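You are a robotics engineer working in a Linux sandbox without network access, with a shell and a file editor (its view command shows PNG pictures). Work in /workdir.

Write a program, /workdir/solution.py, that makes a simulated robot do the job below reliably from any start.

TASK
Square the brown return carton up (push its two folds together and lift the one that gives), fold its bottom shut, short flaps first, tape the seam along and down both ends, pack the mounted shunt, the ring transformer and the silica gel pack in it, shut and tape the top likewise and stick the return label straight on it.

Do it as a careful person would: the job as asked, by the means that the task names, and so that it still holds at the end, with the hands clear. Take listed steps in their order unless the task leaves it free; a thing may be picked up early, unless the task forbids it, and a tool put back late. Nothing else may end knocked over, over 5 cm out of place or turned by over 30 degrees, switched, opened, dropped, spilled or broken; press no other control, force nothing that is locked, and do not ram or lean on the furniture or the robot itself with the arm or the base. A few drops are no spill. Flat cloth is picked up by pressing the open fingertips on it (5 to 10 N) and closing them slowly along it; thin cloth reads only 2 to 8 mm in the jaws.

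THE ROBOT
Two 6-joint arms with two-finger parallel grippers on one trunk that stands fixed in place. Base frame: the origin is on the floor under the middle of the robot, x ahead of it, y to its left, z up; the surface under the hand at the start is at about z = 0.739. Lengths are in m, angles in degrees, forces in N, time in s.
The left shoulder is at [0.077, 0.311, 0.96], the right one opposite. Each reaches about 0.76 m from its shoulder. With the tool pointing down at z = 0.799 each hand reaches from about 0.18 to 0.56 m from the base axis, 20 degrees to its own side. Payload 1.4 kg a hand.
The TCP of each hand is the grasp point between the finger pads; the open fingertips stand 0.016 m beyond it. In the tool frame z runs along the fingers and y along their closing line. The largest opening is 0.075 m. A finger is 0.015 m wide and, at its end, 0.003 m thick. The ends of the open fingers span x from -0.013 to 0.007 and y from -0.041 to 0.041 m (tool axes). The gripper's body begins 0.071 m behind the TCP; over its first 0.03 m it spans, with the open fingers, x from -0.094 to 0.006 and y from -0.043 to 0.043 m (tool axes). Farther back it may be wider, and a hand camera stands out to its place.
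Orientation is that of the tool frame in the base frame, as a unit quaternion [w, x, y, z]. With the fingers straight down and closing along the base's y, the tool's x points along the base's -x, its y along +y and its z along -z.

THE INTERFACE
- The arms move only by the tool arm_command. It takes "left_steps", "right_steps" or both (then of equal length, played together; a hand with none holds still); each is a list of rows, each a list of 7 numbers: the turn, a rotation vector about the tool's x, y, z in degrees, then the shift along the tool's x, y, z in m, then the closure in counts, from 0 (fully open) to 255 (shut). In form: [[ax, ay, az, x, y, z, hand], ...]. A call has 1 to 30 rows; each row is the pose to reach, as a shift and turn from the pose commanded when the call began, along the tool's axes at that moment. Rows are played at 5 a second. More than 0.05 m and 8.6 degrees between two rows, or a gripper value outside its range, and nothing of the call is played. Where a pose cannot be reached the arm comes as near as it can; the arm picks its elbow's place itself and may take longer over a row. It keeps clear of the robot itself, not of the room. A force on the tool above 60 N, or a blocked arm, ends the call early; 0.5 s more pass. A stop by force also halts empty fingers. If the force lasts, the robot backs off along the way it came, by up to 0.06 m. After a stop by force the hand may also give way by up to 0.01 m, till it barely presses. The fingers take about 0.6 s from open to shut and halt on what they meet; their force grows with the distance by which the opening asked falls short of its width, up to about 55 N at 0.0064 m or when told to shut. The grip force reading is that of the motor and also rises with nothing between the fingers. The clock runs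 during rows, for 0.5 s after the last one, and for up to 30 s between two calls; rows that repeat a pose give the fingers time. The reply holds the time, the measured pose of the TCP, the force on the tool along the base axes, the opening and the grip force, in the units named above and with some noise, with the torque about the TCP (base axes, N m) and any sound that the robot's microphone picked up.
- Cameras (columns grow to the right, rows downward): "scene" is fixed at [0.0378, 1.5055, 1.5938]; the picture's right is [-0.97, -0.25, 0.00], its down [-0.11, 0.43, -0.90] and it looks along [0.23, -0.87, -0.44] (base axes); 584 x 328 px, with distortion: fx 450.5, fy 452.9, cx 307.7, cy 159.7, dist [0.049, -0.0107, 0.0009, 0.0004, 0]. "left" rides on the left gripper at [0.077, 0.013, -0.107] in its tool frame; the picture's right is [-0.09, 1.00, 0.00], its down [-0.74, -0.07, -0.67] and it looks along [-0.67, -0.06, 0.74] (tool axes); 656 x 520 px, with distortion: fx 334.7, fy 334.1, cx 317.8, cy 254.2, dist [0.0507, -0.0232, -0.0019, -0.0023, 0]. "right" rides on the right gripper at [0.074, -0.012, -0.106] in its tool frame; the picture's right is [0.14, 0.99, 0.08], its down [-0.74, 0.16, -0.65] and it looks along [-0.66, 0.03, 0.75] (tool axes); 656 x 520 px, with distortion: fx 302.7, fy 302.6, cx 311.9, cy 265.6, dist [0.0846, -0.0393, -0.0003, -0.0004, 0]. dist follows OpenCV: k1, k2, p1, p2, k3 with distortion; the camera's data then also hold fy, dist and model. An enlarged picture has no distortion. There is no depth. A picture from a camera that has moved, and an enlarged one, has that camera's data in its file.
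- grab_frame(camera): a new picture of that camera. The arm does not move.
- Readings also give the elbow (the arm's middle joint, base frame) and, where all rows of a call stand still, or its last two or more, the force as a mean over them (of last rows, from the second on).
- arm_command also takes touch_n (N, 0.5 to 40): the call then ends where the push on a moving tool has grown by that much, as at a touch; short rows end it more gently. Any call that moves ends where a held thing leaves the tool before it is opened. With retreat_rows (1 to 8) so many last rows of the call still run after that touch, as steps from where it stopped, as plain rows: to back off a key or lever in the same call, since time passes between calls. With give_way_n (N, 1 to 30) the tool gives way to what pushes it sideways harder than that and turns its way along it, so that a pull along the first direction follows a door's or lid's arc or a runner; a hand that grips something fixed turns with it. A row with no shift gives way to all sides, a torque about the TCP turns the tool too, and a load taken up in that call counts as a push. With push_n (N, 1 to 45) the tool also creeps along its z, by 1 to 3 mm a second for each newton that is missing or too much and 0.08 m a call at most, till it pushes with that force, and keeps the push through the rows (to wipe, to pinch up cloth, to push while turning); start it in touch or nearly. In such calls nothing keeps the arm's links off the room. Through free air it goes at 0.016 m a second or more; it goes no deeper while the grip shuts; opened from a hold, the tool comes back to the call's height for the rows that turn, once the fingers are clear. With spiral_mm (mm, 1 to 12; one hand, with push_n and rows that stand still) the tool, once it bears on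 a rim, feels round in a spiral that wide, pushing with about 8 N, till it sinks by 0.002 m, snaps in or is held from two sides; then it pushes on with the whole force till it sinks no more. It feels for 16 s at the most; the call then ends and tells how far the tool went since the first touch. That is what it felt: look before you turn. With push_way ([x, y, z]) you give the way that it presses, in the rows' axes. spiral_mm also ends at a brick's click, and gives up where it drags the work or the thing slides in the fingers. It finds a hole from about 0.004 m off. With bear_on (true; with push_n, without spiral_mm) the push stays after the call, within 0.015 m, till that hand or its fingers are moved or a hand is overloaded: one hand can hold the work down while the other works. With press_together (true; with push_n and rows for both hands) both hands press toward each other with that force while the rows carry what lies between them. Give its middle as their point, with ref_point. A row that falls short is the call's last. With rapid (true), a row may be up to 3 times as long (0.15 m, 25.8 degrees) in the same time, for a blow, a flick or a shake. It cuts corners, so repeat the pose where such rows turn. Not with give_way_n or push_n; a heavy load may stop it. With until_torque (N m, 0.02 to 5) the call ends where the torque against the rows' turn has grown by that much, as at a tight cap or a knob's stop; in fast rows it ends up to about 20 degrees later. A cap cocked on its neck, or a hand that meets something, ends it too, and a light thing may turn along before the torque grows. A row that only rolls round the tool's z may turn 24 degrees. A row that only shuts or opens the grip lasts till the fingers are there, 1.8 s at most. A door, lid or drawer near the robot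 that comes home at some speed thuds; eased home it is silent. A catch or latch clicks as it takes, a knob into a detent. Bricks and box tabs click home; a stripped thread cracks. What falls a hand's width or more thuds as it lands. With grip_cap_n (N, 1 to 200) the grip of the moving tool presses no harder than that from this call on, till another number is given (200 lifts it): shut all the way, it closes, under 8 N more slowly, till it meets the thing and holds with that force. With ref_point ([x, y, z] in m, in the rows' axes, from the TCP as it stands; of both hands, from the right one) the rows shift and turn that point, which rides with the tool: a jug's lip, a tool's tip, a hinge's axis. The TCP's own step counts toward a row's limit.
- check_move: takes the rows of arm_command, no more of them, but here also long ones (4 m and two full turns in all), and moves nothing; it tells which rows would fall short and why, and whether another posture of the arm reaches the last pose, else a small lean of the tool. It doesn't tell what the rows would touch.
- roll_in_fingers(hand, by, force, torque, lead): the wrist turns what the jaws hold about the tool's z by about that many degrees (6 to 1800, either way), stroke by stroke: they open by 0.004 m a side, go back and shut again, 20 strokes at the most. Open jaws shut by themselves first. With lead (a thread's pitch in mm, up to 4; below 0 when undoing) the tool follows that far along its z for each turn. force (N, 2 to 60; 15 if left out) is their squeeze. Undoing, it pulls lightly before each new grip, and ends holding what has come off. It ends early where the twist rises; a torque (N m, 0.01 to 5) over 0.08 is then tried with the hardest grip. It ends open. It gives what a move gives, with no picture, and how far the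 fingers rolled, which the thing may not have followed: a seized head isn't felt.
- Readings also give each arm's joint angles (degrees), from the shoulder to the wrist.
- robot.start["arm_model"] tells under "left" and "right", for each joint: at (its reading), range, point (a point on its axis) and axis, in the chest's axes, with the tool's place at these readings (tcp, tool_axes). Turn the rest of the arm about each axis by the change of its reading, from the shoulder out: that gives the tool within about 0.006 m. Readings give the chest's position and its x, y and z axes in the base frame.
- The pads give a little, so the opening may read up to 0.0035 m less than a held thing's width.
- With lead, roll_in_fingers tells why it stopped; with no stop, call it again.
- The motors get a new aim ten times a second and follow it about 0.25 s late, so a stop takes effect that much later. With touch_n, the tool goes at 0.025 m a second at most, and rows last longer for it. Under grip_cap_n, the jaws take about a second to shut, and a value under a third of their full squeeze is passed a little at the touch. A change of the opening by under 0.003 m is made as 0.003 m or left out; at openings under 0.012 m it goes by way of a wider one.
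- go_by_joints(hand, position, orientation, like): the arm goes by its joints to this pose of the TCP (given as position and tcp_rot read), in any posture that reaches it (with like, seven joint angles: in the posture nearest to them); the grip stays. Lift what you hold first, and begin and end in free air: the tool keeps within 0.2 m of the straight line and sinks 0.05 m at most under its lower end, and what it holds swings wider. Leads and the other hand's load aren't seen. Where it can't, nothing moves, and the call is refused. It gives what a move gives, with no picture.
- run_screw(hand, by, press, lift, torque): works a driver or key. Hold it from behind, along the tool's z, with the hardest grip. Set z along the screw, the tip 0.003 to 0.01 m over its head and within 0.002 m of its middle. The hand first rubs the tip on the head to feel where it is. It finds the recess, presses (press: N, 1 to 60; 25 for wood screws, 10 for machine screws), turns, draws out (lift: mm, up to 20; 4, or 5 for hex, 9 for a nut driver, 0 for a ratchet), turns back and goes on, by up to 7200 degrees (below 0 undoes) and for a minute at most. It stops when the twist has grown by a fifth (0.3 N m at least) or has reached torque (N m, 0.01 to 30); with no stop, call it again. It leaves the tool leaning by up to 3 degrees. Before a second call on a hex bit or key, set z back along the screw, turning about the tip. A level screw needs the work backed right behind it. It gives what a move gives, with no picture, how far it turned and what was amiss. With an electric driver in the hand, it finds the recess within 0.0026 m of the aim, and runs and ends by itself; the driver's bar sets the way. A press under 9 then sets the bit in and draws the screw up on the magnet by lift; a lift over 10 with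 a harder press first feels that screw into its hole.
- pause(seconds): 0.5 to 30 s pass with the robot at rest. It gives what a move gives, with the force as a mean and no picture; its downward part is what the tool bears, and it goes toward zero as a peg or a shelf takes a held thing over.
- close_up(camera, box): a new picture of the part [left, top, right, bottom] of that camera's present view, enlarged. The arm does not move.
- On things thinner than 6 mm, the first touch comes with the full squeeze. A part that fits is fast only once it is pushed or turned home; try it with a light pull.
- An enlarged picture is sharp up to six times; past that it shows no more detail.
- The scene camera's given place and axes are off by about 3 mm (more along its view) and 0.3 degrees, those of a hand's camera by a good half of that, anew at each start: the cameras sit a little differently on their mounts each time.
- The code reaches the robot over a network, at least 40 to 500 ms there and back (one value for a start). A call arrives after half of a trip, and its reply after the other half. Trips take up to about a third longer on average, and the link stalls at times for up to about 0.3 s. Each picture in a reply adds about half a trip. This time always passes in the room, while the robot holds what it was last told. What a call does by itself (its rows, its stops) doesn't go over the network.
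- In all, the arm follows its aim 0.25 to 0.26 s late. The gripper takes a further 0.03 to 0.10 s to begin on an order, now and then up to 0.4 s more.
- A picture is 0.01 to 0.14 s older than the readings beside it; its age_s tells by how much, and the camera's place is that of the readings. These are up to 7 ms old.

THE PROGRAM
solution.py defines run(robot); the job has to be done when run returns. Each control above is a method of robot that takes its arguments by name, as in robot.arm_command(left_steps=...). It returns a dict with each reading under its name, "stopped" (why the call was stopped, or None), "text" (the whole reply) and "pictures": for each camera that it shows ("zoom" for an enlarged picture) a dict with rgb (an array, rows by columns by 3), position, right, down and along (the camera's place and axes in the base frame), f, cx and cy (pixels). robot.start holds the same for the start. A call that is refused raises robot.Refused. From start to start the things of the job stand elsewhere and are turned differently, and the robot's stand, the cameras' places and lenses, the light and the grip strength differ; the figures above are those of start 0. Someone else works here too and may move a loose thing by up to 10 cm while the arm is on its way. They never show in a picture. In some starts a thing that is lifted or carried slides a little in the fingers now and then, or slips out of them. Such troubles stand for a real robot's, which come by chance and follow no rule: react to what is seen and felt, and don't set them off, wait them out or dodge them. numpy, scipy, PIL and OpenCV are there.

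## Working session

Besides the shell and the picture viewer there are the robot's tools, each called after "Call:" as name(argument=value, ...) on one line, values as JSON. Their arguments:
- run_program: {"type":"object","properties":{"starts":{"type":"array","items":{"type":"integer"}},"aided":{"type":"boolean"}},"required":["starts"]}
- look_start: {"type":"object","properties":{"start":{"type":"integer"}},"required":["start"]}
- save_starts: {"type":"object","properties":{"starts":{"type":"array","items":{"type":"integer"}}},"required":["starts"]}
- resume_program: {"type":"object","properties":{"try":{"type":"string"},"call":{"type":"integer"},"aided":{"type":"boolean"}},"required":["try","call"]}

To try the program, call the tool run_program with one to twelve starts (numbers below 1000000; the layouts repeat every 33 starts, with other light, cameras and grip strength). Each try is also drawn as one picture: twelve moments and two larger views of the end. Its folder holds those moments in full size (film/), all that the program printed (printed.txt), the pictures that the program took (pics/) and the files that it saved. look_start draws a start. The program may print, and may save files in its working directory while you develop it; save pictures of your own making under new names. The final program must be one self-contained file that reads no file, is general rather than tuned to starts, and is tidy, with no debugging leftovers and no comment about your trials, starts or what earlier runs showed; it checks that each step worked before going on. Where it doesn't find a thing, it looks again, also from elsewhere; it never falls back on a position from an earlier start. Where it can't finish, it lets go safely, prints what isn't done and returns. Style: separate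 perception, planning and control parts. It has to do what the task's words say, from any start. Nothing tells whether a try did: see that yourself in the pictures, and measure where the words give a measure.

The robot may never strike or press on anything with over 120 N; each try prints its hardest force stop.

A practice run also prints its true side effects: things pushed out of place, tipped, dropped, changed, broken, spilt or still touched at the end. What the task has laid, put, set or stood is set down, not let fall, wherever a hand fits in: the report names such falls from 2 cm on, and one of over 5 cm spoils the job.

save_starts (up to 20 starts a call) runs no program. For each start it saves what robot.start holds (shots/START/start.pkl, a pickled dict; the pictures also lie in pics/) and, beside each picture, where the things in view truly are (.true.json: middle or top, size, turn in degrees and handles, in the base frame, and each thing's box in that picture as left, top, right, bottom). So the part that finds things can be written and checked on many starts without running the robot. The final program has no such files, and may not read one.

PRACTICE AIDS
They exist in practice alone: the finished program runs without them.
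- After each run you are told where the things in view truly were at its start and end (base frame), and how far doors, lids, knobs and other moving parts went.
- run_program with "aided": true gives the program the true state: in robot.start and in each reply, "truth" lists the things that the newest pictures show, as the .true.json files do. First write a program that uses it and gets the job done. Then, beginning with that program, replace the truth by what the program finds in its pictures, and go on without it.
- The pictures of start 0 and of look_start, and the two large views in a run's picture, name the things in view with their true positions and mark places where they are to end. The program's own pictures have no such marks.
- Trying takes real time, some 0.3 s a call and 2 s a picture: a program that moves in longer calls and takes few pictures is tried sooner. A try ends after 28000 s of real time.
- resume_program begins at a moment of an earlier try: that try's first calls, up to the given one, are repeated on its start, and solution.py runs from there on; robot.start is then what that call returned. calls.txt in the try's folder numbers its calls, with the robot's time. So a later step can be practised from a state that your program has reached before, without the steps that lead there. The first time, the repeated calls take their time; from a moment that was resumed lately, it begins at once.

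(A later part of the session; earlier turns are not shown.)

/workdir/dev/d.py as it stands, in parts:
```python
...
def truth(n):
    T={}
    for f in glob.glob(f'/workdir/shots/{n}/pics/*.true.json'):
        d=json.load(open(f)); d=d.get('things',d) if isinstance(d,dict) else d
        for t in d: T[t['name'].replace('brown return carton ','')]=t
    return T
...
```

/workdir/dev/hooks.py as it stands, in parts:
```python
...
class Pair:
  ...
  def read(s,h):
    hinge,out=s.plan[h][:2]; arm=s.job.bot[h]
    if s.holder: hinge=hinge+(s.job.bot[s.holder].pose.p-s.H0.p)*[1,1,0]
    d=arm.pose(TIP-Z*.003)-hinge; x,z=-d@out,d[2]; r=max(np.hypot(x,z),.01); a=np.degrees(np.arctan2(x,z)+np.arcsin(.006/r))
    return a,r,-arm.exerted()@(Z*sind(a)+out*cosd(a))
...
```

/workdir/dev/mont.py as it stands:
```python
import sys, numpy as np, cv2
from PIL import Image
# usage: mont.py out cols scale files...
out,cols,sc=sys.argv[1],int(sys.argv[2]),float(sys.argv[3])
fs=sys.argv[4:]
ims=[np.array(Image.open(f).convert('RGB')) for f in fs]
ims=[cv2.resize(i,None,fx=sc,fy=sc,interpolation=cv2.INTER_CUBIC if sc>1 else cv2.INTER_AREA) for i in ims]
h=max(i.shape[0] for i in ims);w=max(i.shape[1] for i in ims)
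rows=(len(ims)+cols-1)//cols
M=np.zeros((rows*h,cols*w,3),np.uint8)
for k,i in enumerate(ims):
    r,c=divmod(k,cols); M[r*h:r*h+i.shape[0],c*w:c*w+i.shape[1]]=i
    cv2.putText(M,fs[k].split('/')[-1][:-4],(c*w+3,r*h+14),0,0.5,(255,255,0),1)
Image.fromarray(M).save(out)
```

```bash
cd /workdir && cat src/f_control.py src/g_job.py
```

```text
# ======================================================================== control: soft arms in true coordinates

JOINT_BIAS = np.array([0, .1, .14, 0, 0, 0])
OPEN, SHUT = 0, 255


def friction_band(q):
    """Degrees by which each joint trails its command; friction grows with the weight that a joint bears."""
    reach = 0.26 * (sind(q[1]) + cosd(q[1] + q[2] - 104)) + 0.1 * sind(q[1] + q[2] + q[3])
    return np.array([.34, .55 + 1.4 * abs(reach), .74, .5 + .7 * abs(sind(q[1] + q[2] + q[3])), .68, .6])


def closure(opening):
    return int(np.clip(round(255 * (1 - opening / FULL_OPENING)), 0, 255))


class Step:
    """A tool pose to reach, with the closure and the force that the tool is to exert there (None: as before)."""

    def __init__(self, pose, grip=None, force=None):
        self.pose, self.grip, self.force = pose, grip, force


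class Arm:
    """One arm's state: its readings, the pose it was told, and the true pose and force that this aims at."""

    def __init__(self, hand, model, reply):
        self.hand, self.model, self.q, self.drag = hand, model, None, np.zeros(6)
        self.read(reply)
        self.told, self.aim, self.grip = read_pose(reply, hand), self.q, closure(self.opening)
        self.force, self.spring = np.zeros(3), np.zeros(6)
        self.bearing, self.adrift = False, True
        self.carry()

    def carry(self, balls=np.zeros((0, 4)), weight=0.0, middle=np.zeros(3), point=np.zeros(3)):
        """Note what the hand holds: its shape, weight and middle, and the point that it works with (tool frame)."""
        self.load_balls, self.weight, self.middle, self.point = balls, weight, middle, point

    def read(self, reply):
        pose = read_pose(reply, self.hand)
        before, self.q = self.q, inverse(self.hand, pose.p, pose.R)
        if before is not None:
            self.drag = np.where(np.abs(self.q - before) > 0.3, np.sign(self.q - before), self.drag)
        self.opening, self.felt = reply[self.hand + '_grip_width'], np.array(reply[self.hand + '_force'])

    @property
    def pose(self):
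        return self.model.tool(self.q)

    @property
    def goal(self):
        return self.model.tool(self.aim)

    def told_joints(self):
        return inverse(self.hand, self.told.p, self.told.R)

    def tool_balls(self):
        return np.vstack([gripper_balls(self.opening), self.load_balls])

    def balls(self):
        centres, radii = arm_balls(self.model, self.q[None], self.tool_balls())
        return centres[0], radii

    def twist(self, q, force, point):
        """How far the joints' springs are wound up by a force at a point of the tool."""
        p, R, points, axes = self.model.chain(q)
        torque = (np.cross((p + R @ point)[..., None, :] - points, force[..., None, :]) * axes).sum(-1)
        return np.degrees(torque / JOINT_STIFFNESS)

    def exerted(self):
        """The force that the joints' springs put on the working point."""
        per_newton = self.twist(np.tile(self.q, (3, 1)), np.eye(3), self.point).T
        wound = self.told_joints() - self.q + JOINT_BIAS - self.twist(self.q, self.weight * Z, self.middle)
        band = friction_band(self.q)
        return np.linalg.lstsq(per_newton / band[:, None], wound / band - self.drag, rcond=None)[0]

    def sample(self, steps, counts):
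        """Joint angles, closures and forces of the rows that lead through these steps."""
        poses, grips, forces, pose, grip, force = [], [], [], self.goal, self.grip, self.force
        for step, count in zip(steps, counts):
            grip = grip if step.grip is None else step.grip
            new_force = force if step.force is None else np.asarray(step.force, float)
            for share in np.arange(1, count + 1) / count:
                poses.append(pose.towards(step.pose, share))
                grips.append(grip)
                forces.append(force + share * (new_force - force))
            pose, force = step.pose, new_force
        q = self.model.joints(poses)
        if np.any((q < JOINT_LOW) | (q > JOINT_HIGH)):
            raise Failure('a pose is out of the %s arm\'s reach' % self.hand)
        return q, grips, np.array(forces)

    def lead(self, q, forces):
        """Joint angles to ask for, so that the arm gets to q against its friction and exerts these forces."""
        springs = self.twist(q, forces, self.point) + self.twist(q, self.weight * Z, self.middle)
        at = self.aim if self.bearing else self.q
        slack = np.clip(self.told_joints() - self.spring - at + JOINT_BIAS, -friction_band(at), friction_band(at))
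        asked = []
        for target in q:
            moves = np.abs(target - at) > 0.12
            slack = np.where(moves, friction_band(target) * np.sign(target - at), 0.75 * slack)
            at = np.where(moves, target, at)
            asked.append(at + slack - JOINT_BIAS)
        return np.clip(asked + springs, JOINT_LOW + 0.3, JOINT_HIGH - 0.3), springs


class Control:
    """Moves the arms and takes pictures."""

    def __init__(self, robot):
        self.robot, self.calibration = robot, Calibration(robot.start)
        self.arms = {h: Arm(h, self.calibration.arms[h], robot.start) for h in HANDS}
        self.hues = {}

    def __getitem__(self, hand):
        return self.arms[hand]

    def _take(self, reply):
        for arm in self.arms.values():
            arm.read(reply)
        return reply

    def _rows(self, asked, grips):
        """Tool poses for these joint angles, with more rows put in where a step would be too long."""
        rows, last = {h: [] for h in asked}, {h: self[h].told for h in asked}
        poses = {h: [Pose(p, R) for p, R in zip(*forward(h, q)[:2])] for h, q in asked.items()}
        for k in range(len(next(iter(asked.values())))):
            parts = 1 + int(max(max(norm(poses[h][k].p - last[h].p) / 0.048, last[h].angle_to(poses[h][k]) / 8.3)
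                                for h in asked))
            for h in asked:
                rows[h] += [(last[h].towards(poses[h][k], (j + 1) / parts), grips[h][k], k) for j in range(parts)]
                last[h] = poses[h][k]
        return rows

    def _play(self, plans, hold=1, **options):
        """Play rows of (joint angles, closures, forces) for one or both hands. Tells whether they ran to the end."""
        asked, springs, grips = {}, {}, {}
        for h, (q, grip, force) in plans.items():
            asked[h], springs[h] = self[h].lead(q, force)
            grips[h] = grip
        rows = {h: r + r[-1:] * hold for h, r in self._rows(asked, grips).items()}
        for first in range(0, len(next(iter(rows.values()))), 30):
            part = {h: r[first:first + 30] for h, r in rows.items()}
            steps = {h + '_steps': [[*map(float, turn_vector(self[h].told.R.T @ pose.R)),
                                     *map(float, self[h].told.local(pose.p)), int(grip)] for pose, grip, _ in r]
                     for h, r in part.items()}
            reply = self._take(self.robot.arm_command(**steps, **options))
            for h, r in part.items():
                arm = self[h]
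                pose, arm.grip, k = self._stop_place(arm, r, reply) if reply['stopped'] else r[-1]
                arm.told, arm.aim, arm.force, arm.spring = pose, plans[h][0][k], plans[h][2][k], springs[h][k]
                if reply['stopped']:
                    arm.aim, arm.force, arm.spring, arm.adrift = arm.q, np.zeros(3), np.zeros(6), True
            if reply['stopped']:
                return False
        return True

    @staticmethod
    def _stop_place(arm, rows, reply):
        """After a stop the robot keeps the point of the rows' line that is nearest to where the tool is."""
        found = re.search(r'row (\d+)', reply['stopped'])
        played = rows[:int(found.group(1))] if found else rows
        at, options = read_pose(reply, arm.hand).p, []
        for before, (pose, grip, k) in zip([arm.told] + [row[0] for row in played], played):
            line = pose.p - before.p
            share = np.clip((at - before.p) @ line / (line @ line + 1e-12), 0, 1)
            options.append((before.towards(pose, share), grip, k))
        return min(options[::-1], key=lambda option: norm(option[0].p - at))

    def move(self, ways, pace=0.015, hold=1, **options):
        """Move in straight lines, `pace` metres a row. `ways` gives each hand equally many poses or steps."""
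        ways = {h: [s if isinstance(s, Step) else Step(s) for s in way] for h, way in ways.items()}
        counts = []
        for h, way in ways.items():
            poses = [self[h].goal] + [s.pose for s in way]
            forces = list(itertools.accumulate([s.force for s in way], lambda a, b: a if b is None else b,
                                               initial=self[h].force))
            counts.append([max(norm(b.p - a.p) / pace, a.angle_to(b) / min(6, 300 * pace), norm(np.subtract(g, f)) / 2, 1)
                           for a, b, f, g in zip(poses, poses[1:], forces, forces[1:])])
        counts = np.ceil(np.max(counts, 0) - 1e-6).astype(int)
        return self._play({h: self[h].sample(way, counts) for h, way in ways.items()}, hold, **options)

    def go(self, hand, *way, **options):
        return self.move({hand: way}, **options)

    def settle(self, hand, pose=None, within=0.0015, tries=3):
        """Go to a pose in free air and correct what is left."""
        pose = pose or self[hand].goal
        for _ in range(tries):
            if norm(self[hand].pose.p - pose.p) < within and norm(self[hand].goal.p - pose.p) < within:
                break
            self.go(hand, pose, pace=0.006)

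    def touch(self, hand, way, distance, force=3.0):
        """Move along a direction until the tool meets something. Tells whether it did."""
        start = self[hand].goal
        self.go(hand, start + 0.005 * way, pace=0.003, hold=0)
        return not self.go(hand, start + distance * way, pace=0.004, hold=0, touch_n=force)

    def follow(self, hand, way):
        """Go along a way given by joint angles."""
        rows = []
        for a, b in zip(way, way[1:]):
            line = forward(hand, np.linspace(a, b, 9))
            length = norm(np.diff(line[0], axis=0)).sum()
            count = int(max(length / 0.036, norm(b - a) / 7.5)) + 1
            rows += list(np.linspace(a, b, count + 1)[1:])
        before = rows[-2] if len(rows) > 1 else way[0]
        rows[-1:] = [before + share * (rows[-1] - before) for share in (0.55, 0.87, 1)]
        arm = self[hand]
        arm.bearing = False
        if not self._play({hand: (np.array(rows), [arm.grip] * len(rows), np.tile(arm.force, (len(rows), 1)))}):
            raise Failure('the %s arm met something on its way' % hand)
        if arm.adrift:
            self.anchor(hand)

    def anchor(self, hand):
        """Make the commanded pose exactly known again, in free air."""
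        arm = self[hand]
        x, y, z, w = (float(c) for c in Rotation.from_matrix(arm.told.R).as_quat())
        self._take(self.robot.go_by_joints(hand=hand, position=[float(c) for c in arm.told.p], orientation=[w, x, y, z]))
        arm.adrift = False

    def grip(self, hand, value, **options):
        arm = self[hand]
        arm.grip = value
        self._take(self.robot.arm_command(**{hand + '_steps': [[0.0] * 6 + [int(value)]] * 3}, **options))
        return arm.opening

    def pause(self, seconds=0.5):
        self._take(self.robot.pause(seconds=seconds))

    def look(self, camera, box=None):
        """A new picture, or an enlarged part of one, with the robot's own parts marked as hidden."""
        if box is None:
            picture = self.robot.grab_frame(camera=camera)['pictures'][camera]
        else:
            picture = self.robot.close_up(camera=camera, box=[int(c) for c in box])['pictures']['zoom']
        return self.view(camera, picture, box is not None)

    def view(self, camera, picture, enlarged=False):
        joints, given = None, camera_pose(picture)
        if camera == 'scene':
            pose = self.calibration.camera(camera) * self.calibration.scene_given.inverse() * given
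        else:
            arm = self[camera]
            tool = read_pose_of(arm) if enlarged else given * arm.model.mount.inverse()
            joints = inverse(camera, tool.p, tool.R)
            pose = self.calibration.camera(camera, joints) * (tool * arm.model.mount).inverse() * given
        view = View(camera, picture, pose, joints)
        for hand, arm in self.arms.items():
            if hand == camera:
                for hull in gripper_hulls(arm.opening):
                    view.hide(arm.model.tool(joints)(hull))
            else:
                view.hide_balls(*arm.balls())
        view.balance(*self.hues.get(camera, ()))
        return view


def read_pose_of(arm):
    return Pose(*forward(arm.hand, arm.q)[:2])


# ======================================================================== the job

DOWN = frame(-Z, x=-X)


class Workcell:
    """The robot, with what it knows of the things around it."""

    def __init__(self, robot):
        self.bot = Control(robot)
        self.table = 0.74
        self.things = {'beyond reach': Boxes.between([.68, -1, .7], [1.2, 1, 1.03])}
        self.carton = None

    def space(self, hand, ignore=(), opening=None, alone=False):
        arm = self.bot[hand]
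        obstacles = sum((b for name, b in self.things.items() if name not in ignore), Boxes())
        if 'table' not in ignore:
            obstacles += Boxes.between([-1, -2, 0], [2, 2, self.table])
        balls = arm.tool_balls() if opening is None else np.vstack([gripper_balls(opening), arm.load_balls])
        return Space(arm.model, balls, obstacles, None if alone else self.bot[OTHER[hand]].balls())

    def travel(self, hand, pose, ignore=()):
        """Take the tool to a pose by a free way."""
        arm = self.bot[hand]
        goal = arm.model.joints([pose])[0]
        if joint_margin(goal) < -6:
            raise Failure('a pose is out of the %s arm\'s reach' % hand)
        self.bot.follow(hand, self.space(hand, ignore).find_way(arm.q, goal))

    def rest(self, hand):
        self.travel(hand, Pose([0.26, 0.42 * SIDE[hand], 1.0], rot(Z, 20 * SIDE[hand]) @ DOWN))

    def outlooks(self, hand, target, distances, lowest=35, count=1500, margin=0.04, tilt=14):
        """Tool poses, and their joint angles, from which this hand's camera has a point in its free view."""
        rng, arm, poses = np.random.default_rng(1), self.bot[hand], []
        to_tool = arm.model.mount.inverse()
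        for _ in range(count):
            way = rot(Z, rng.uniform(0, 360)) @ rot(Y, -rng.uniform(lowest, 90)) @ X
            axes = frame(-way, x=rng.normal(size=3)) @ rot(X, -float(tilt))
            poses.append(Pose(target + rng.uniform(*distances) * way, axes) * to_tool)
        q = arm.model.joints(poses)
        good = np.flatnonzero(joint_margin(q) > 6)
        good = good[self.space(hand).clearance(q[good]) > margin]
        return [poses[k] for k in good], q[good]

    def calibrate(self, views=7):
        """Find the arms' and cameras' errors from pictures of the flat carton in many postures."""
        calibration = self.bot.calibration
        for hand in HANDS:
            self.rest(OTHER[hand])
            self.bot.grip(hand, SHUT)
            poses, q = self.outlooks(hand, self.carton([0.075, 0, 0.01]), (0.3, 0.4))
            chosen = [int(np.argmin(norm(q - self.bot[hand].q)))]
            while len(chosen) < views:
                chosen.append(int(np.argmax(norm((q[:, None] - q[chosen]) * [2, 1.5, 1.5, 1, 1, .6]).min(1))))
            for n in range(views):
                k = min(chosen, key=lambda k: norm(q[k] - self.bot[hand].q))
                chosen.remove(k)
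                self.travel(hand, self.bot[hand].model.tool(q[k]))
                view = self.bot.look(hand)
                wide = not any(s[0] == hand for s in calibration.sightings)
                spread, reaches = ([.01] * 3 + [3.5] * 3, (60, 15, 4)) if wide else ([.008] * 3 + [2] * 3, (35, 10, 4))
                if calibration.sight(view, self.carton, spread, reaches):
                    self.carton, misfit = calibration.solve(self.carton)
                    self.bot.hues.setdefault(hand, (view.grey, view.tint))
                    print('CAL', hand, np.round(misfit, 1), self.carton.p)
        self.table = self.carton.p[2] - CARD / 2
```

```bash
cd /workdir && cat dev/hooks.py dev/b.sh dev/build.sh dev/tail.py dev/e1.py dev/dry.py dev/d.py dev/t.py dev/show.sh
```

```text
# ---- dev hooks
import pickle, io, os, time
np.set_printoptions(precision=4,suppress=True,linewidth=170)
trace=print
class Spy:
    def __init__(s,robot):
        s.r=robot; s.start=robot.start; s.Refused=robot.Refused; s.truth={}; s.fresh={}; s.n=0; s.log=[]; s.time=0; s.note(robot.start)
    def note(s,o):
        if o.get('truth') is not None and o.get('pictures'):
            s.fresh={t['name'].replace('brown return carton ',''):t for t in o['truth']}; s.truth.update(s.fresh)
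        s.time=o.get('time',s.time)
        for k in o:
            if k not in('text','pictures','truth','stopped') and not k.startswith(('left_','right_','chest','time','arm_model','taken')) and 'allow a turn' not in k and 'of its own' not in k and 'stopped in row' not in k and 'stops so far' not in k and k not in s.__dict__.setdefault('said',{}) and not s.said.update({k:1}): print('NOTE',s.n,k,str(o[k])[:150])
        if o.get('stopped') and 'as was asked' not in o['stopped'] and 'changed by as much' not in o['stopped']: print('STOP',s.n,o['stopped'][:150])
        return o
    def __getattr__(s,k):
        f=getattr(s.r,k)
        def g(**kw):
            s.n+=1; o=s.note(f(**kw)); s.log.append((s.n,k,kw,{a:b for a,b in o.items() if a not in('pictures','truth')})); return o
        return g
class _P(pickle.Pickler):
    def persistent_id(s,o):
        if isinstance(o,Spy): return '@robot'
        if isinstance(o,type) and globals().get(o.__name__) is o and o.__module__==Spy.__module__: return o.__name__
def checkpoint(job,name):
    spy=job.bot.robot; job.bot.pause(0.5)
    with open(name+'.ckpt','wb') as f: _P(f).dump((job,spy.truth,spy.n,spy.scene))
    print('CHECKPOINT',name,'call',spy.n,'t',spy.time)
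def restore(spy,path):
    class U(pickle.Unpickler):
        def persistent_load(s,k): return spy if k=='@robot' else globals()[k]
    job,truth,spy.n,spy.scene=U(io.BytesIO(path) if isinstance(path,bytes) else open(path,'rb')).load(); spy.truth={**truth,**spy.truth}; return job
def true_boxes(job):
    for k,t in job.bot.robot.truth.items():
        if k in('mounted shunt','ring transformer','silica gel pack','red tape gun','label feeder'):
            job.things[k]=Boxes(t['centre'],rot(Z,t['yaw']),np.array(t['size'])/2)
def true_carton(spy):
    T=spy.truth['brown return carton']; return Pose(T['centre'],rot(Z,T['yaw']))
def state(job,tag='',at=None,r=0.3,cam='scene'):
    spy=job.bot.robot
    if cam=='scene':
        c=spy.scene; v=View('scene',c,camera_pose(c)); p=np.array(spy.truth['brown return carton']['centre'])+[0,-0.03,0.07] if at is None else np.array(at)
        u,w=v.project(p); k=min(291,c['f']/v.depth(p)*r); u=np.clip(u,k,583-k); w=np.clip(w,k*.56,327-k*.56)
        spy.close_up(camera='scene',box=[int(a) for a in(max(0,u-k),max(0,w-k*.56),min(583,u+k),min(327,w+k*.56))])
    else: spy.grab_frame(camera=cam)
    T=spy.fresh.get('brown return carton',{})
    print('STATE',tag,T.get('centre'),T.get('yaw'),T.get('tilt'),' '.join(k.split()[0][0].upper()+k.split()[1][0]+'=%.1f'%v['now'] for k,v in sorted(spy.fresh.items(),key=lambda kv:kv[0].split()[::-1][-2:]) if 'now' in v))
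def rep(job,h,tag=''):
    a=job.bot[h]; print(tag,h[0],'p',np.round(a.pose.p,3),'e',np.round((a.pose.p-a.goal.p)*1e3,1),'r',np.round(turn_vector(a.pose.R@a.goal.R.T),1),'F',a.felt,'X',np.round(a.exerted(),1),'w',a.opening)
def begin(robot):
    spy=Spy(robot); spy.scene=robot.start['pictures']['scene']; job=Workcell(spy); true_boxes(job)
    job.carton=true_carton(spy); job.table=job.carton.p[2]-.002; job.things['carton']=carton_panels(2).at(job.carton); return job
def finish(job): checkpoint(job,'end'); pickle.dump(job.bot.robot.log,open('log.pkl','wb'))
def resume(robot,path):
    job=restore(Spy(robot),'/workdir/runs/'+path+'.ckpt')
    for a in job.bot.arms.values():
        if not hasattr(a,'weight'): a.carry(); a.adrift=True
        if not hasattr(a,'drag'): a.drag=np.zeros(6)
    job.bot._take(robot.start); return job
def finger(tip,R,w=0.):
    "tool pose whose lower finger's inner tip edge is at tip"
    return Pose(tip-R@(TIP-Y*np.sign(R[2,1])*w/2),R)
PANEL_NAMES=['brown return carton','right wall','back wall','left wall']+[w+' '+e+' flap' for e in('bottom','top') for w in('front','right','back','left')]
def true_state(job,start=9):
    "pose, opening, flaps from the newest truth, in the job's gauge"
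    spy=job.bot.robot
    if not hasattr(job,'gauge'):
        import json
        T=[t for t in json.load(open('/workdir/shots/%d/pics/000_scene.true.json'%start))['things'] if t['name']==PANEL_NAMES[0]][0]
        job.gauge=job.carton*Pose(T['centre'],rot(Z,T['yaw'])).inverse()
    F=spy.fresh; op=[F[k]['now'] if k!='back wall' else 180-F[k]['now'] for k in PANEL_NAMES[1:4] if k in F]; op=op[0] if op else spy.truth['left wall']['now']
    fl=np.array([spy.truth.get(k,{}).get('now',0.) for k in PANEL_NAMES[4:]]); P=carton_panels(op,fl)
    ks=[i for i,k in enumerate(PANEL_NAMES) if k in F]; A=P.C[ks]; B=np.array([F[PANEL_NAMES[i]]['centre'] for i in ks])
    R=Rotation.align_vectors(B-B.mean(0),A-A.mean(0))[0].as_matrix()
    return job.gauge*Pose(B.mean(0)-R@A.mean(0),R),op,fl
def tip_pose(point,R,way,w=0.):
    d=R.T@way; return Pose(point-R@TIP-way*(abs(d[0])*.0065+abs(d[1])*(w/2+.003)),R)
def choose(job,hand,ways,ignore=(),opening=None,cost=0.,alone=True):
    q=job.bot[hand].model.joints(ways if isinstance(ways,Pose) else [p for w in ways for p in w]).reshape(len(ways),-1,6)
    m=joint_margin(q).min(1)
    if q.shape[1]>1: m=np.minimum(m,60-np.abs(np.diff(q,axis=1)).max((1,2)))
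    good=np.flatnonzero(m>-3); good=good[np.argsort((cost-np.minimum(m/15,1))[good])[:400]]
    if not len(good): raise Failure('nothing reachable for %s: %.1f'%(hand,m.max()))
    gap=job.space(hand,ignore,opening,alone).clearance(q[good].reshape(-1,6)).reshape(len(good),-1).min(1)
    sc=np.minimum(m[good]/15,1)+2*np.minimum(gap/.03,1)-(cost+0*m)[good]; k=sc.argmax()
    if os.getcwd()=='/tmp/dry': print('CHOOSE',hand,len(good),'of',len(ways),'margin %.1f gap %.3f'%(m[good[k]],gap[k]),np.round(q[good[k]][[0,-1]]).tolist())
    return good[k]
def box_frame(C,op): return Pose(C([WIDTH/2*cosd(op),0,.002+WIDTH/2*sind(op)]),C.R)
def quarter(job,B0,B1,force=8.,w=.06,lift=.05):
    b=job.bot; top=job.table+.175
    up0=Pose([*B0.p[:2],max(B0.p[2]+.02,top-.03)],B0.R); up1=Pose([*B1.p[:2],max(B1.p[2]+.02,top-.03)],B1.R)
    shares=[0,0,.2,.4,.6,.8,1,1]; way=[B0]+[up0.towards(up1,s)+Z*.03*np.sin(np.pi*s) for s in shares[1:-1]]+[B1]
    plans={}
    for h in HANDS:
        s=-np.sign(B0.R[1,0])*SIDE[h]   # inward = s*x
        opts=list(itertools.product(range(0,360,15),(-40,-25,-10,10,25,40),(-40,-25,-10,10,25,40)))
        def mk(phi,l0,l1): return [B*tip_pose(-s*X*(LENGTH/2+CARD),rot(X,float(phi))@frame(s*X,x=Y)@rot(Y,l0+(l1-l0)*t*1.),s*X,w) for B,t in zip(way,shares)]
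        ways=[mk(*o) for o in opts]; k=choose(job,h,ways,('carton',),w,np.array([abs(o[1]-o[2])/100 for o in opts])); print(opts[k]); plans[h]=ways[k],s
    for h,(p,s) in plans.items():
        b.grip(h,closure(w)); job.travel(h,p[0]-s*B0.R[:,0]*.025)
    b.move({h:[p[0]-s*B0.R[:,0]*.002] for h,(p,s) in plans.items()},pace=.005)
    b.move({h:[Step(p[0],force=s*B0.R[:,0]*force)] for h,(p,s) in plans.items()},pace=.005); state(job,'squeezed'); rep(job,'left'); rep(job,'right')
    for dz in (.015,.035):
        b.move({h:[p[0]+Z*dz] for h,(p,s) in plans.items()},pace=.005); state(job,'lift'); rep(job,'left'); rep(job,'right')
    for a,e in((1,2),(2,3),(3,4),(4,7),(7,8)):
        b.move({h:[Step(p[k],force=s*way[k].R[:,0]*force) for k in range(a,e)] for h,(p,s) in plans.items()},pace=.012); state(job,'turn'); rep(job,'left'); rep(job,'right')
    b.move({h:[Step(p[-1],force=0*X),p[-1]-s*B1.R[:,0]*.02] for h,(p,s) in plans.items()},pace=.005); state(job,'released')
def sync(job):
    C,op,fl=true_state(job); job.things['carton']=carton_panels(op,fl).at(C); return box_frame(C,op)
BOX=Pose([0,0,-.077])
def lying(job,xy,yaw,roll,panels):
    B=Pose([*xy,0],rot(Z,float(yaw))@rot(X,-float(roll))); return B+Z*(job.table-panels.at(B).corners()[...,2].min())
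def weigh(job,h,P,tag):
    b=job.bot; a=b[h]; out=[]
    for s in (1,-1,1,-1):
        b.go(h,P+Z*.02*s,pace=.008); b.go(h,P,pace=.005,hold=5); out.append([a.felt[2],a.exerted()[2],*(a.told_joints()-a.q)[1:4]])
    print('WEIGH',tag,np.mean(out,0),np.array(out)[:,0])
def roll_up(job,h,B0,xy,yaw,roll0,roll1,fl,end=0):
    b=job.bot; panels=carton_panels(90,fl).at(BOX); y0=heading(B0.R[:,0]); ss=np.linspace(0,1,10)
    way=[lying(job,B0.p[:2]+s*(xy-B0.p[:2]),y0+s*wrap(yaw-y0),roll0+s*(roll1-roll0),panels)+Z*.02*(0<s<1) for s in ss]
    e=1-2*end; up=np.sign(B0.R[2,2]); sg,el,az,x=grid((0,180),(0,10,20),range(-60,61,15),(-.03,0,.03))
    G=lambda t: Pose(vectors(x,-e*.113,up*.077),rot(Z,az)@rot(X,-e*up*el*max(0,1-3*t))@frame(e*Y,y=Z)@rot(Z,sg))
    ways=Pose.row([way[0]*G(0)-e*.05*B0.R[:,1]]+[B*G(t) for B,t in zip(way,ss)]+[way[-1]*G(1)+Z*.05])
    k=choose(job,h,ways,('carton',),.03,(el+abs(az)/4)/60+abs(x)*8); print('DBG',sg[k],el[k],az[k],x[k]); w=ways[k]
    b.grip(h,closure(.045)); job.travel(h,w[0]); b.go(h,w[1],pace=.008); print(b.grip(h,SHUT)); state(job,'pinched')
    b[h].carry(weight=1.3,middle=G(1)[k].inverse().p)
    b.go(h,w[1]+Z*.02,*w[2:10],pace=.012); state(job,'roll'); b.go(h,w[10],pace=.006); b[h].carry(); b.go(h,w[10]); state(job,'down'); rep(job,h)
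    b.grip(h,closure(.03)); b.go(h,w[-1]); state(job,'released')
def gun_truth(job):
    T=job.bot.robot.truth['red tape gun']; return job.gauge*Pose(T['centre'],rot(Z,T['yaw']))
def cam_at(job,h,target,way,dist):
    arm=job.bot[h]; way=unit(way)
    ws=[[Pose(target+dist*way,frame(-way,x=np.array([1,.3,.2]))@rot(Z,float(a))@rot(X,-14.))*arm.model.mount.inverse()] for a in range(0,360,15)]
    job.travel(h,ws[choose(job,h,ws)][0])
def zoom(job,h,target,r):
    v=job.bot.view(h,job.bot.robot.grab_frame(camera=h)['pictures'][h]); u,w=v.project(target); k=v.f[0]*r/v.depth(target)
    job.bot.robot.close_up(camera=h,box=[int(a) for a in(max(0,u-k),max(0,w-k*.8),min(655,u+k),min(519,w+k*.8))])
def gs(job,tag,at=None,r=.25):
    state(job,tag,at=job.bot['right'].pose.p if at is None else at,r=r); T=job.bot.robot.fresh.get('red tape gun',{}); print('GUN',{k:v for k,v in T.items() if k in('centre','yaw','tilt','handles')}); rep(job,'right')
def work_frame(job):
    B=sync(job); x=B.R[:,0]*-np.sign(B.R[1,0]); return Pose(B.p+Z*.0556,frame(Z,x=x))
def tips(points,R): return Pose(points,R)*Pose(-TIP+Z*.003)
def room(job,ignore=('carton',)): return job.space('left',ignore).obstacles
def pinch_up(job,h,panel,toward,move=None):
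    "pinch a standing flap from above near its end, and move the carton"
    b=job.bot; P=job.things['carton']; c=P.C[panel]; x=P.R[panel][:,0]; x=x*np.sign(x@toward); up=P.R[panel][:,1]; up=up*np.sign(up[2]); n=np.cross(up,x); move=Pose() if move is None else move
    sg,ln,d=grid((0,180),range(-20,61,10),(.05,.07,.085)); G=Pose(c+up*.018+d[:,None]*x,rot(n,ln)@frame(-up,y=n)@rot(Z,sg)); ways=Pose.row([G+Z*.05,G,move*G,move*G+Z*.05]); b[h].carry()
    o=Options(b[h],ways,room(job),P[[k for k in range(12) if k!=panel]],abs(ln-45)/60+abs(d-.085)*10,.04,bare=0); k=o.index[0]; print('DBG hold',sg[k],ln[k],d[k],o.margins[0].round())
    b.grip(h,closure(.04)); job.travel(h,ways[k][0]); b.go(h,G[k],pace=.01); print(b.grip(h,SHUT))
    if norm(ways[k][2].p-G[k].p)>.01:
        b[h].carry(weight=1.3,middle=G[k].local(P.C.mean(0))); b.go(h,G[k]+Z*.02,ways[k][2]+Z*.02,ways[k][2]); b[h].carry(); b.go(h,ways[k][2])
def unpinch(job,h):
    b=job.bot; b.grip(h,closure(.035)); b[h].carry(); b.go(h,Step(b[h].goal+Z*.05,force=0*X))
class Pair:
  def __init__(s,job,W,short,top,rho=.06,hands=HANDS,F=5.,w=.075,shift=0*X):
    s.job,s.rho,s.top,s.hands=job,rho,top,hands; b=job.bot; s.plan={}; A=np.r_[0,np.linspace(0,top,6)]; rk=[]
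    sp,lo,l1=grid((0,180),range(-10,61,5),range(-25,50,5)); s.holder=OTHER[hands[0]] if len(hands)==1 else None
    for h in hands:
        out=W.R@(-X*SIDE[h] if short else Y*SIDE[h]); hinge=W.p+out*(.112 if short else .077)-Z*.004*short; s.shift=shift
        s.plan[h]=hinge,out,frame(-Z,x=out)@rot(Z,sp),lo,l1; b[h].carry(point=TIP)
        obst=[carton_panels(90,[0]*4+([0,a,0,a] if short else [a,90,a,90])).at(W*Pose(-Z*.0556,rot(X,90.))*BOX) for a in A]
        st=[s.step(h,a,F*(i>0),a,.03 if i==0 else .006) for i,a in enumerate(A)]; Fs=np.array([t.force for t in st])
        rk.append(Options(b[h],Pose.row([t.pose for t in st]),room(job),obst,abs(lo-l1)/200,w,Fs))
    if s.holder:
        s.H0=b[s.holder].pose; s.Hg=b[s.holder].goal; b[s.holder].carry(point=s.H0.local(hinge+.04*Z)); rk.append(Options.staying(b[s.holder],-Fs*[1,1,0]))
    for h,o,i in zip(hands,rk,rk[0].beside(rk[1])[1:]):
        k=o.index[i]; hinge,out,R,_,_=s.plan[h]; s.plan[h]=hinge,out,R[k],lo[k],l1[k]; print('DBG',sp[k],lo[k],l1[k])
    for h in hands: b.grip(h,closure(w)); job.travel(h,s.step(h,0,0,0,.03).pose)
  def step(s,h,a,F,af,off=.006):
    hinge,out,R,lo,l1=s.plan[h]; u,n=Z*cosd(a)-out*sind(a),Z*sind(a)+out*cosd(a)
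    return Step(tips(hinge+s.rho*u+off*n+s.shift*(.2+.8*ramp(a,110,50)),rot(np.cross(Z,out),lo+(l1-lo)*(a/s.top))@R),force=-F*(Z*sind(af)+out*cosd(af)))
  def read(s,h):
    hinge,out=s.plan[h][:2]; arm=s.job.bot[h]
    if s.holder: hinge=hinge+(s.job.bot[s.holder].pose.p-s.H0.p)*[1,1,0]
    d=arm.pose(TIP-Z*.003)-hinge; x,z=-d@out,d[2]; r=max(np.hypot(x,z),.01); a=np.degrees(np.arctan2(x,z)+np.arcsin(.006/r))
    return a,r,-arm.exerted()@(Z*sind(a)+out*cosd(a))
  def go(s,rows,**kw):
    ways={h:[s.step(h,*r) for r in rows[h]] for h in s.hands}
    if s.holder: ways[s.holder]=[Step(s.Hg,force=-t.force*[1,1,0]) for t in ways[s.hands[0]]]
    s.job.bot.move(ways,pace=.008,**kw)
  def bend(s,F0,fmax=16):
    F={h:F0 for h in s.hands}; s.go({h:[(0,0,0),(15,F0*.8,5)] for h in s.hands}); want={h:15 for h in s.hands}
    for i in range(20):
        R={h:s.read(h) for h in s.hands}; tag=str([(round(want[h]),round(F[h],1),*np.round(np.multiply(R[h],[1,1e3,1])).astype(int).tolist()) for h in s.hands])
        state(s.job,tag) if i%3==2 else print(tag)
        if min(R[h][0] for h in s.hands)>s.top-4 or min(R[h][1] for h in s.hands)<.025 or min(F.values())>=fmax: break
        for h in s.hands: F[h]=float(np.clip(F[h]+.13*(want[h]-R[h][0]),2,fmax)); want[h]=min(R[h][0]+17,s.top)
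        s.go({h:[((R[h][0]+want[h])/2,F[h],R[h][0]),(want[h],F[h],(R[h][0]+want[h])/2)] for h in s.hands})
    state(s.job,'bent'); return F
  def release(s,F):
    s.go({h:[(a,k*F[h],a) for a,k in zip(np.linspace(s.top,s.top*.55,6),[.7,.5,.35,.2,0,0])] for h in s.hands}); s.job.bot.move({h:[s.job.bot[h].goal+Z*.03] for h in s.hands})
    if s.holder: unpinch(s.job,s.holder)
    state(s.job,'free'); sync(s.job)
def both(job,tag): state(job,tag); rep(job,'left'); rep(job,'right')
def fake(job,move):
    if os.getcwd()=='/tmp/dry': job.gauge=move*job.gauge
#!/bin/bash
cd /workdir; dev/build.sh dev/hooks.py dev/e1.py dev/tail.py >/dev/null && python3 dev/dry.py $1
#!/bin/bash
cd /workdir; cat src/*.py > solution.py; for f in "$@"; do cat $f >> solution.py; done; python3 -m py_compile solution.py && echo built

_run=run
def run(robot):
    import traceback
    try: _run(robot)
    except Exception as e:
        if os.getcwd()=='/tmp/dry': raise
        print('ERROR',repr(e),[(f.name,f.lineno) for f in traceback.extract_tb(e.__traceback__)][1:7])
def run(robot):
    job=resume(robot,'033_start9/end'); b=job.bot
    for h in ('right','left'):
        if h=='left': job.rest(h)
        state(job); W=work_frame(job); W1=Pose([.43,0,W.p[2]],rot(Z,-90.)); pinch_up(job,OTHER[h],4,W.R[:,0]*SIDE[h],W1*W.inverse() if h=='right' else None)
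        if h=='right': fake(job,W1*W.inverse())
        state(job); W=work_frame(job)
        p=Pair(job,W,1,152,hands=(h,),shift=-W.R[:,1]*.02); F=p.bend(4.5); b.pause(3); p.release(F)
        checkpoint(job,h)
    finish(job)
# kinematic dry run of solution.py (checks reach and python errors only)
import sys,re,os,pickle,traceback,io,contextlib,numpy as np
src=open('/workdir/solution.py').read(); G={'__name__':'sol'}; exec(compile(src,'solution.py','exec'),G); Pose=G['Pose']; Rotation=G['Rotation']
m=re.findall(r"resume\(robot,'(\d+_start(\d+)/\w+)'",src); n=int(m[-1][1]) if m else int(sys.argv[1])
os.makedirs('/tmp/dry',exist_ok=True); os.chdir('/tmp/dry')
class R:
    class Refused(Exception): pass
    def __init__(s):
        s.s0=pickle.load(open('/workdir/shots/%d/start.pkl'%(n%33),'rb')); s.start=s.s0; s.t=0
        s.p={h:G['read_pose'](s.s0,h) for h in G['HANDS']}; s.w={h:.075 for h in s.p}; s.truth=[t for f in __import__('glob').glob('/workdir/shots/%d/pics/*.true.json'%(n%33)) for t in __import__('json').load(open(f))['things']]
        if m:
            job=G['restore'](G['Spy'](s),'/workdir/runs/'+m[-1][0]+'.ckpt'); s.p={h:job.bot[h].told for h in s.p}; s.truth=list(job.bot.robot.truth.values()); s.w={h:job.bot[h].opening for h in s.p}
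        s.start=s.reply(s.s0['pictures'])
    def reply(s,pics={},stopped=None):
        o={'stopped':stopped,'time':s.t,'text':'','pictures':{},'truth':s.truth}
        for h,p in s.p.items():
            q=Rotation.from_matrix(p.R).as_quat(); o.update({h+'_position':p.p,h+'_tcp_rot':q[[3,0,1,2]],h+'_force':[0,0,0],h+'_moment':[0,0,0],h+'_grip_width':s.w[h],h+'_grip_force':0})
        for c in pics:
            P=dict(s.s0['pictures'][c])
            if c!='scene':
                T=s.p[c]*G['read_pose'](s.s0,c).inverse()*G['camera_pose'](P); P.update(position=T.p,right=T.R[:,0],down=T.R[:,1],along=T.R[:,2])
            o['pictures'][c]=P
        return o
    def arm_command(s,**k):
        for h in s.p:
            if h+'_steps' in k:
                rows=k[h+'_steps']; i=len(rows)*2//3 if 'touch_n' in k else len(rows)-1; r=rows[i]; s.p[h]=s.p[h]*Pose(r[3:6],G['turn_matrix'](r[:3])); s.w[h]=.075*(1-r[6]/255)
        s.t+=len(rows)*.2+.8; return s.reply(stopped='stopped in row %d as was asked'%(i+1) if 'touch_n' in k else None)
    def pause(s,seconds): return s.reply()
    def go_by_joints(s,**k): return s.reply()
    def check_move(s,**k): return s.reply()
    def grab_frame(s,camera): return s.reply([camera])
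    def close_up(s,camera,box): o=s.reply([camera]); o['pictures']['zoom']=o['pictures'][camera]; return o
out=io.StringIO()
try:
    r=R()
    with contextlib.redirect_stdout(out): G['run'](r)
    end='DRY OK t=%.0f'%r.t
except Exception: end=''.join(l for l in traceback.format_exc().splitlines(True)[3:] if '~~' not in l and '^^' not in l)[-900:]
print('\n'.join(l[:170] for l in out.getvalue().splitlines() if l.startswith(('CHOOSE','DBG')))); print(end)
import sys,glob,json,pickle,time
from PIL import Image
exec(''.join(open(f).read() for f in sorted(glob.glob('/workdir/src/*.py'))))
np.set_printoptions(precision=4,suppress=True,linewidth=170)
def load(f):
    c=json.load(open(f[:-4]+'.json')); c['rgb']=np.array(Image.open(f).convert('RGB')); return c
def view(f):
    c=load(f); return View('scene',c,camera_pose(c))
def save(im,f='/workdir/dev/m.png'): Image.fromarray(im).save(f)
def truth(n):
    T={}
    for f in glob.glob(f'/workdir/shots/{n}/pics/*.true.json'):
        d=json.load(open(f)); d=d.get('things',d) if isinstance(d,dict) else d
        for t in d: T[t['name'].replace('brown return carton ','')]=t
    return T
def mont(ims,cols,sc=1):
    ims=[cv2.resize(i,None,fx=sc,fy=sc,interpolation=cv2.INTER_AREA if sc<1 else cv2.INTER_CUBIC) for i in ims]
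    h=max(i.shape[0] for i in ims);w=max(i.shape[1] for i in ims); M=np.zeros((-(-len(ims)//cols)*h,cols*w,3),np.uint8)
    for k,i in enumerate(ims): r,c=divmod(k,cols); M[r*h:r*h+i.shape[0],c*w:c*w+i.shape[1]]=i
    save(M)
exec(open('/workdir/dev/hooks.py').read())
class _R: start={}; Refused=Exception
def ckpt(p): return restore(Spy(_R()),'/workdir/runs/'+p+'.ckpt')
def getlog(p): return pickle.load(open('/workdir/runs/'+p+'/log.pkl','rb'))
exec(open('/workdir/dev/d.py').read())
ROL=np.array([.1415,-.0505,0])
def gun_at(x,z,t):  # seam frame: x travel, z up, origin top centre
    return Pose([x,0,z],rot(Y,float(t))@np.column_stack([-Z,-X,Y]))*Pose(-ROL)
def path(t0,t1,t2): return Pose.row([gun_at(*a) for a in [(-.15,-.05,t0),(-.126,-.05,t0),(-.126,.012,t0),(0,.012,(t0+t1)/2),(.126,.012,t1),(.126,-.07,t1),(.14,-.07,t2)]])

lam,gx=grid(range(-30,61,5),(-.04,-.08,-.12))
H=Pose(vectors(gx,-.0175,0),frame(-Z,x=-X)@rot(Y,-lam))
for sched in ((25,50,20),(35,50,35)):
  P=path(*sched); print(sched)
  for x,y in ((.36,0),(.42,0),(.36,-.1),(.42,-.1),(.42,-.2),(.48,-.1),(.48,-.25)):
    best=[]
    for yaw in range(160,240,5):
        q=np.concatenate([inverse('right',T.p,T.R) for top in (.929,.857) for T in [(Pose([x,y,top],rot(Z,float(yaw)))*P)[None]*H[:,None]]],1)
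        m=joint_margin(q).min(1); a=m.argmax(); best.append((round(m[a]),yaw,lam[a],gx[a],q[a].min(0).round(),q[a].max(0).round()))
    print(x,y,*max(best,key=lambda b:b[0]))
#!/bin/bash
# show.sh cols scale [pattern]: montage of the last run's pictures
cd /workdir; rm -f dev/m.png; d=$(ls -d runs/* | tail -1); python3 dev/mont.py dev/m.png ${1:-4} ${2:-0.7} $(ls $d/pics/*.png | grep -v 000_ | grep -E "${3:-.}")
```

```bash
cd /workdir && ls runs; ls runs/040_start9 runs/040_start9/pics | head -60; ls runs/032_start9/pics; python3 - <<'E'
exec(open('/workdir/dev/d.py').read())
T=truth(9)
for k,v in T.items(): print(k,{a:b for a,b in v.items() if a not in('name',)})
E
```

```text
004_start10
005_start4
006_start1
006_start7
007_start16
008_start17
009_start4
010_start9
011_start9
012_start9
013_start9
014_start9
015_start9
016_start4
016_start7
016_start9
017_start4
017_start7
018_start4
018_start7
019_start9
020_start9
021_start9
022_start9
023_start9
024_start9
025_start9
026_start9
027_start9
028_start9
029_start9
030_start9
031_start9
032_start9
033_start9
034_start9
035_start9
036_start9
037_start9
038_start9
039_start9
040_start9
runs/040_start9:
calls.txt
end.ckpt
film
film.png
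left.ckpt
log.pkl
pics
printed.txt
right.ckpt
solution.py

runs/040_start9/pics:
163_zoom.json
163_zoom.png
170_zoom.json
170_zoom.png
177_zoom.json
177_zoom.png
182_zoom.json
182_zoom.png
186_zoom.json
186_zoom.png
187_zoom.json
187_zoom.png
194_zoom.json
194_zoom.png
197_zoom.json
197_zoom.png
202_zoom.json
202_zoom.png
209_zoom.json
209_zoom.png
213_zoom.json
213_zoom.png
217_zoom.json
217_zoom.png
218_zoom.json
218_zoom.png
225_zoom.json
225_zoom.png
120_zoom.json
120_zoom.png
129_zoom.json
129_zoom.png
131_zoom.json
131_zoom.png
143_zoom.json
143_zoom.png
144_right.json
144_right.png
146_left.json
146_left.png
147_zoom.json
147_zoom.png
149_left.json
149_left.png
150_zoom.json
150_zoom.png
151_zoom.json
151_zoom.png
brown return carton {'centre': [0.489, 0.125, 0.747], 'size': [0.22, 0.111, 0.004], 'yaw': -80.0, 'tilt': 0, 'foot_top_z': [0.746, 0.749], 'box': [232, 224, 355, 284]}
mounted shunt {'centre': [0.491, 0.417, 0.76], 'size': [0.116, 0.033, 0.029], 'yaw': -88.0, 'tilt': 0, 'foot_top_z': [0.746, 0.775], 'box': [444, 249, 521, 275]}
inside {'top': [0.441, 0.117, 0.824], 'size': [0.208, 0.138], 'yaw': -80.0}
ring transformer {'centre': [0.707, 0.185, 0.764], 'size': [0.056, 0.072, 0.037], 'yaw': -98.0, 'tilt': 0, 'foot_top_z': [0.746, 0.783], 'box': [315, 337, 344, 372]}
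silica gel pack {'centre': [0.705, 0.329, 0.761], 'size': [0.09, 0.055, 0.03], 'yaw': 49.0, 'tilt': 0, 'foot_top_z': [0.746, 0.776], 'box': [377, 331, 428, 357]}
return label {'centre': [0.583, -0.429, 0.821], 'size': [0.076, 0.114, 0.0], 'yaw': -127.0, 'tilt': 0, 'foot_top_z': [0.82, 0.822]}
back bottom flap {'centre': [0.423, -0.038, 0.757], 'handles': [[0.4, -0.079, 0.757]], 'moves': 'turns', 'axis': [0.17, -0.99, 0.0], 'pivot': [0.46, -0.032, 0.757], 'now': 0.0, 'shut_open': [90.0, 0.0], 'box': [58, 199, 233, 275]}
left bottom flap {'centre': [0.395, 0.145, 0.754], 'handles': [[0.37, 0.116, 0.755]], 'moves': 'turns', 'axis': [0.17, -0.98, 0.03], 'pivot': [0.432, 0.151, 0.754], 'now': 0.0, 'shut_open': [90.0, 0.0], 'box': [208, 175, 334, 251]}
front bottom flap {'centre': [0.397, 0.109, 0.747], 'handles': [[0.362, 0.139, 0.747]], 'moves': 'turns', 'axis': [-0.17, 0.99, 0.0], 'pivot': [0.435, 0.116, 0.747], 'now': 0.0, 'shut_open': [90.0, 0.0], 'box': [160, 170, 333, 247]}
back wall {'centre': [0.515, -0.022, 0.757], 'moves': 'turns', 'axis': [-0.99, -0.17, 0.0], 'pivot': [0.534, -0.131, 0.755], 'now': 178.0, 'shut_open': [90.0, 0.0], 'box': [102, 247, 248, 320]}
left wall {'centre': [0.483, 0.16, 0.754], 'moves': 'turns', 'axis': [-0.99, -0.17, 0.0], 'pivot': [0.496, 0.086, 0.755], 'now': 2.0, 'shut_open': [90.0, 0.0], 'box': [236, 228, 354, 296]}
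left top flap {'centre': [0.572, 0.175, 0.754], 'handles': [[0.601, 0.181, 0.754]], 'moves': 'turns', 'axis': [-0.17, 0.98, -0.03], 'pivot': [0.534, 0.169, 0.754], 'now': 0.0, 'shut_open': [90.0, 0.0], 'box': [282, 283, 362, 327]}
back top flap {'centre': [0.608, -0.006, 0.757], 'handles': [[0.637, -0.001, 0.757]], 'moves': 'turns', 'axis': [-0.17, 0.99, 0.0], 'pivot': [0.57, -0.013, 0.757], 'now': 0.0, 'shut_open': [90.0, 0.0], 'box': [155, 310, 283, 342]}
front top flap {'centre': [0.582, 0.142, 0.747], 'handles': [[0.611, 0.147, 0.747]], 'moves': 'turns', 'axis': [0.17, -0.99, 0.0], 'pivot': [0.544, 0.135, 0.747], 'now': 0.0, 'shut_open': [90.0, 0.0]}
red tape gun {'centre': [0.594, -0.266, 0.775], 'size': [0.307, 0.125, 0.058], 'yaw': -14.0, 'tilt': 0, 'foot_top_z': [0.746, 0.804], 'handles': [[0.499, -0.259, 0.775]], 'box': [-14, 260, 126, 391]}
```

View /workdir/start0/pics/000_right.png

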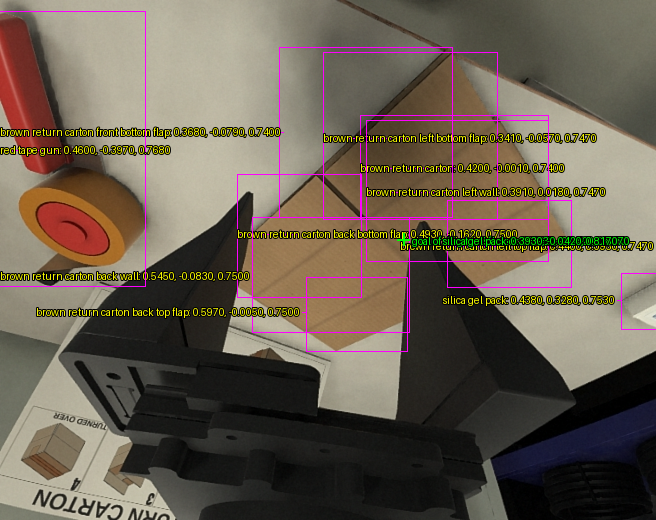

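```bash
cd /workdir && python3 dev/mont.py dev/m.png 2 1 runs/032_start9/pics/147_zoom.png runs/032_start9/pics/150_zoom.png runs/032_start9/pics/146_left.png runs/032_start9/pics/151_zoom.png
```

```text
(no output)
```

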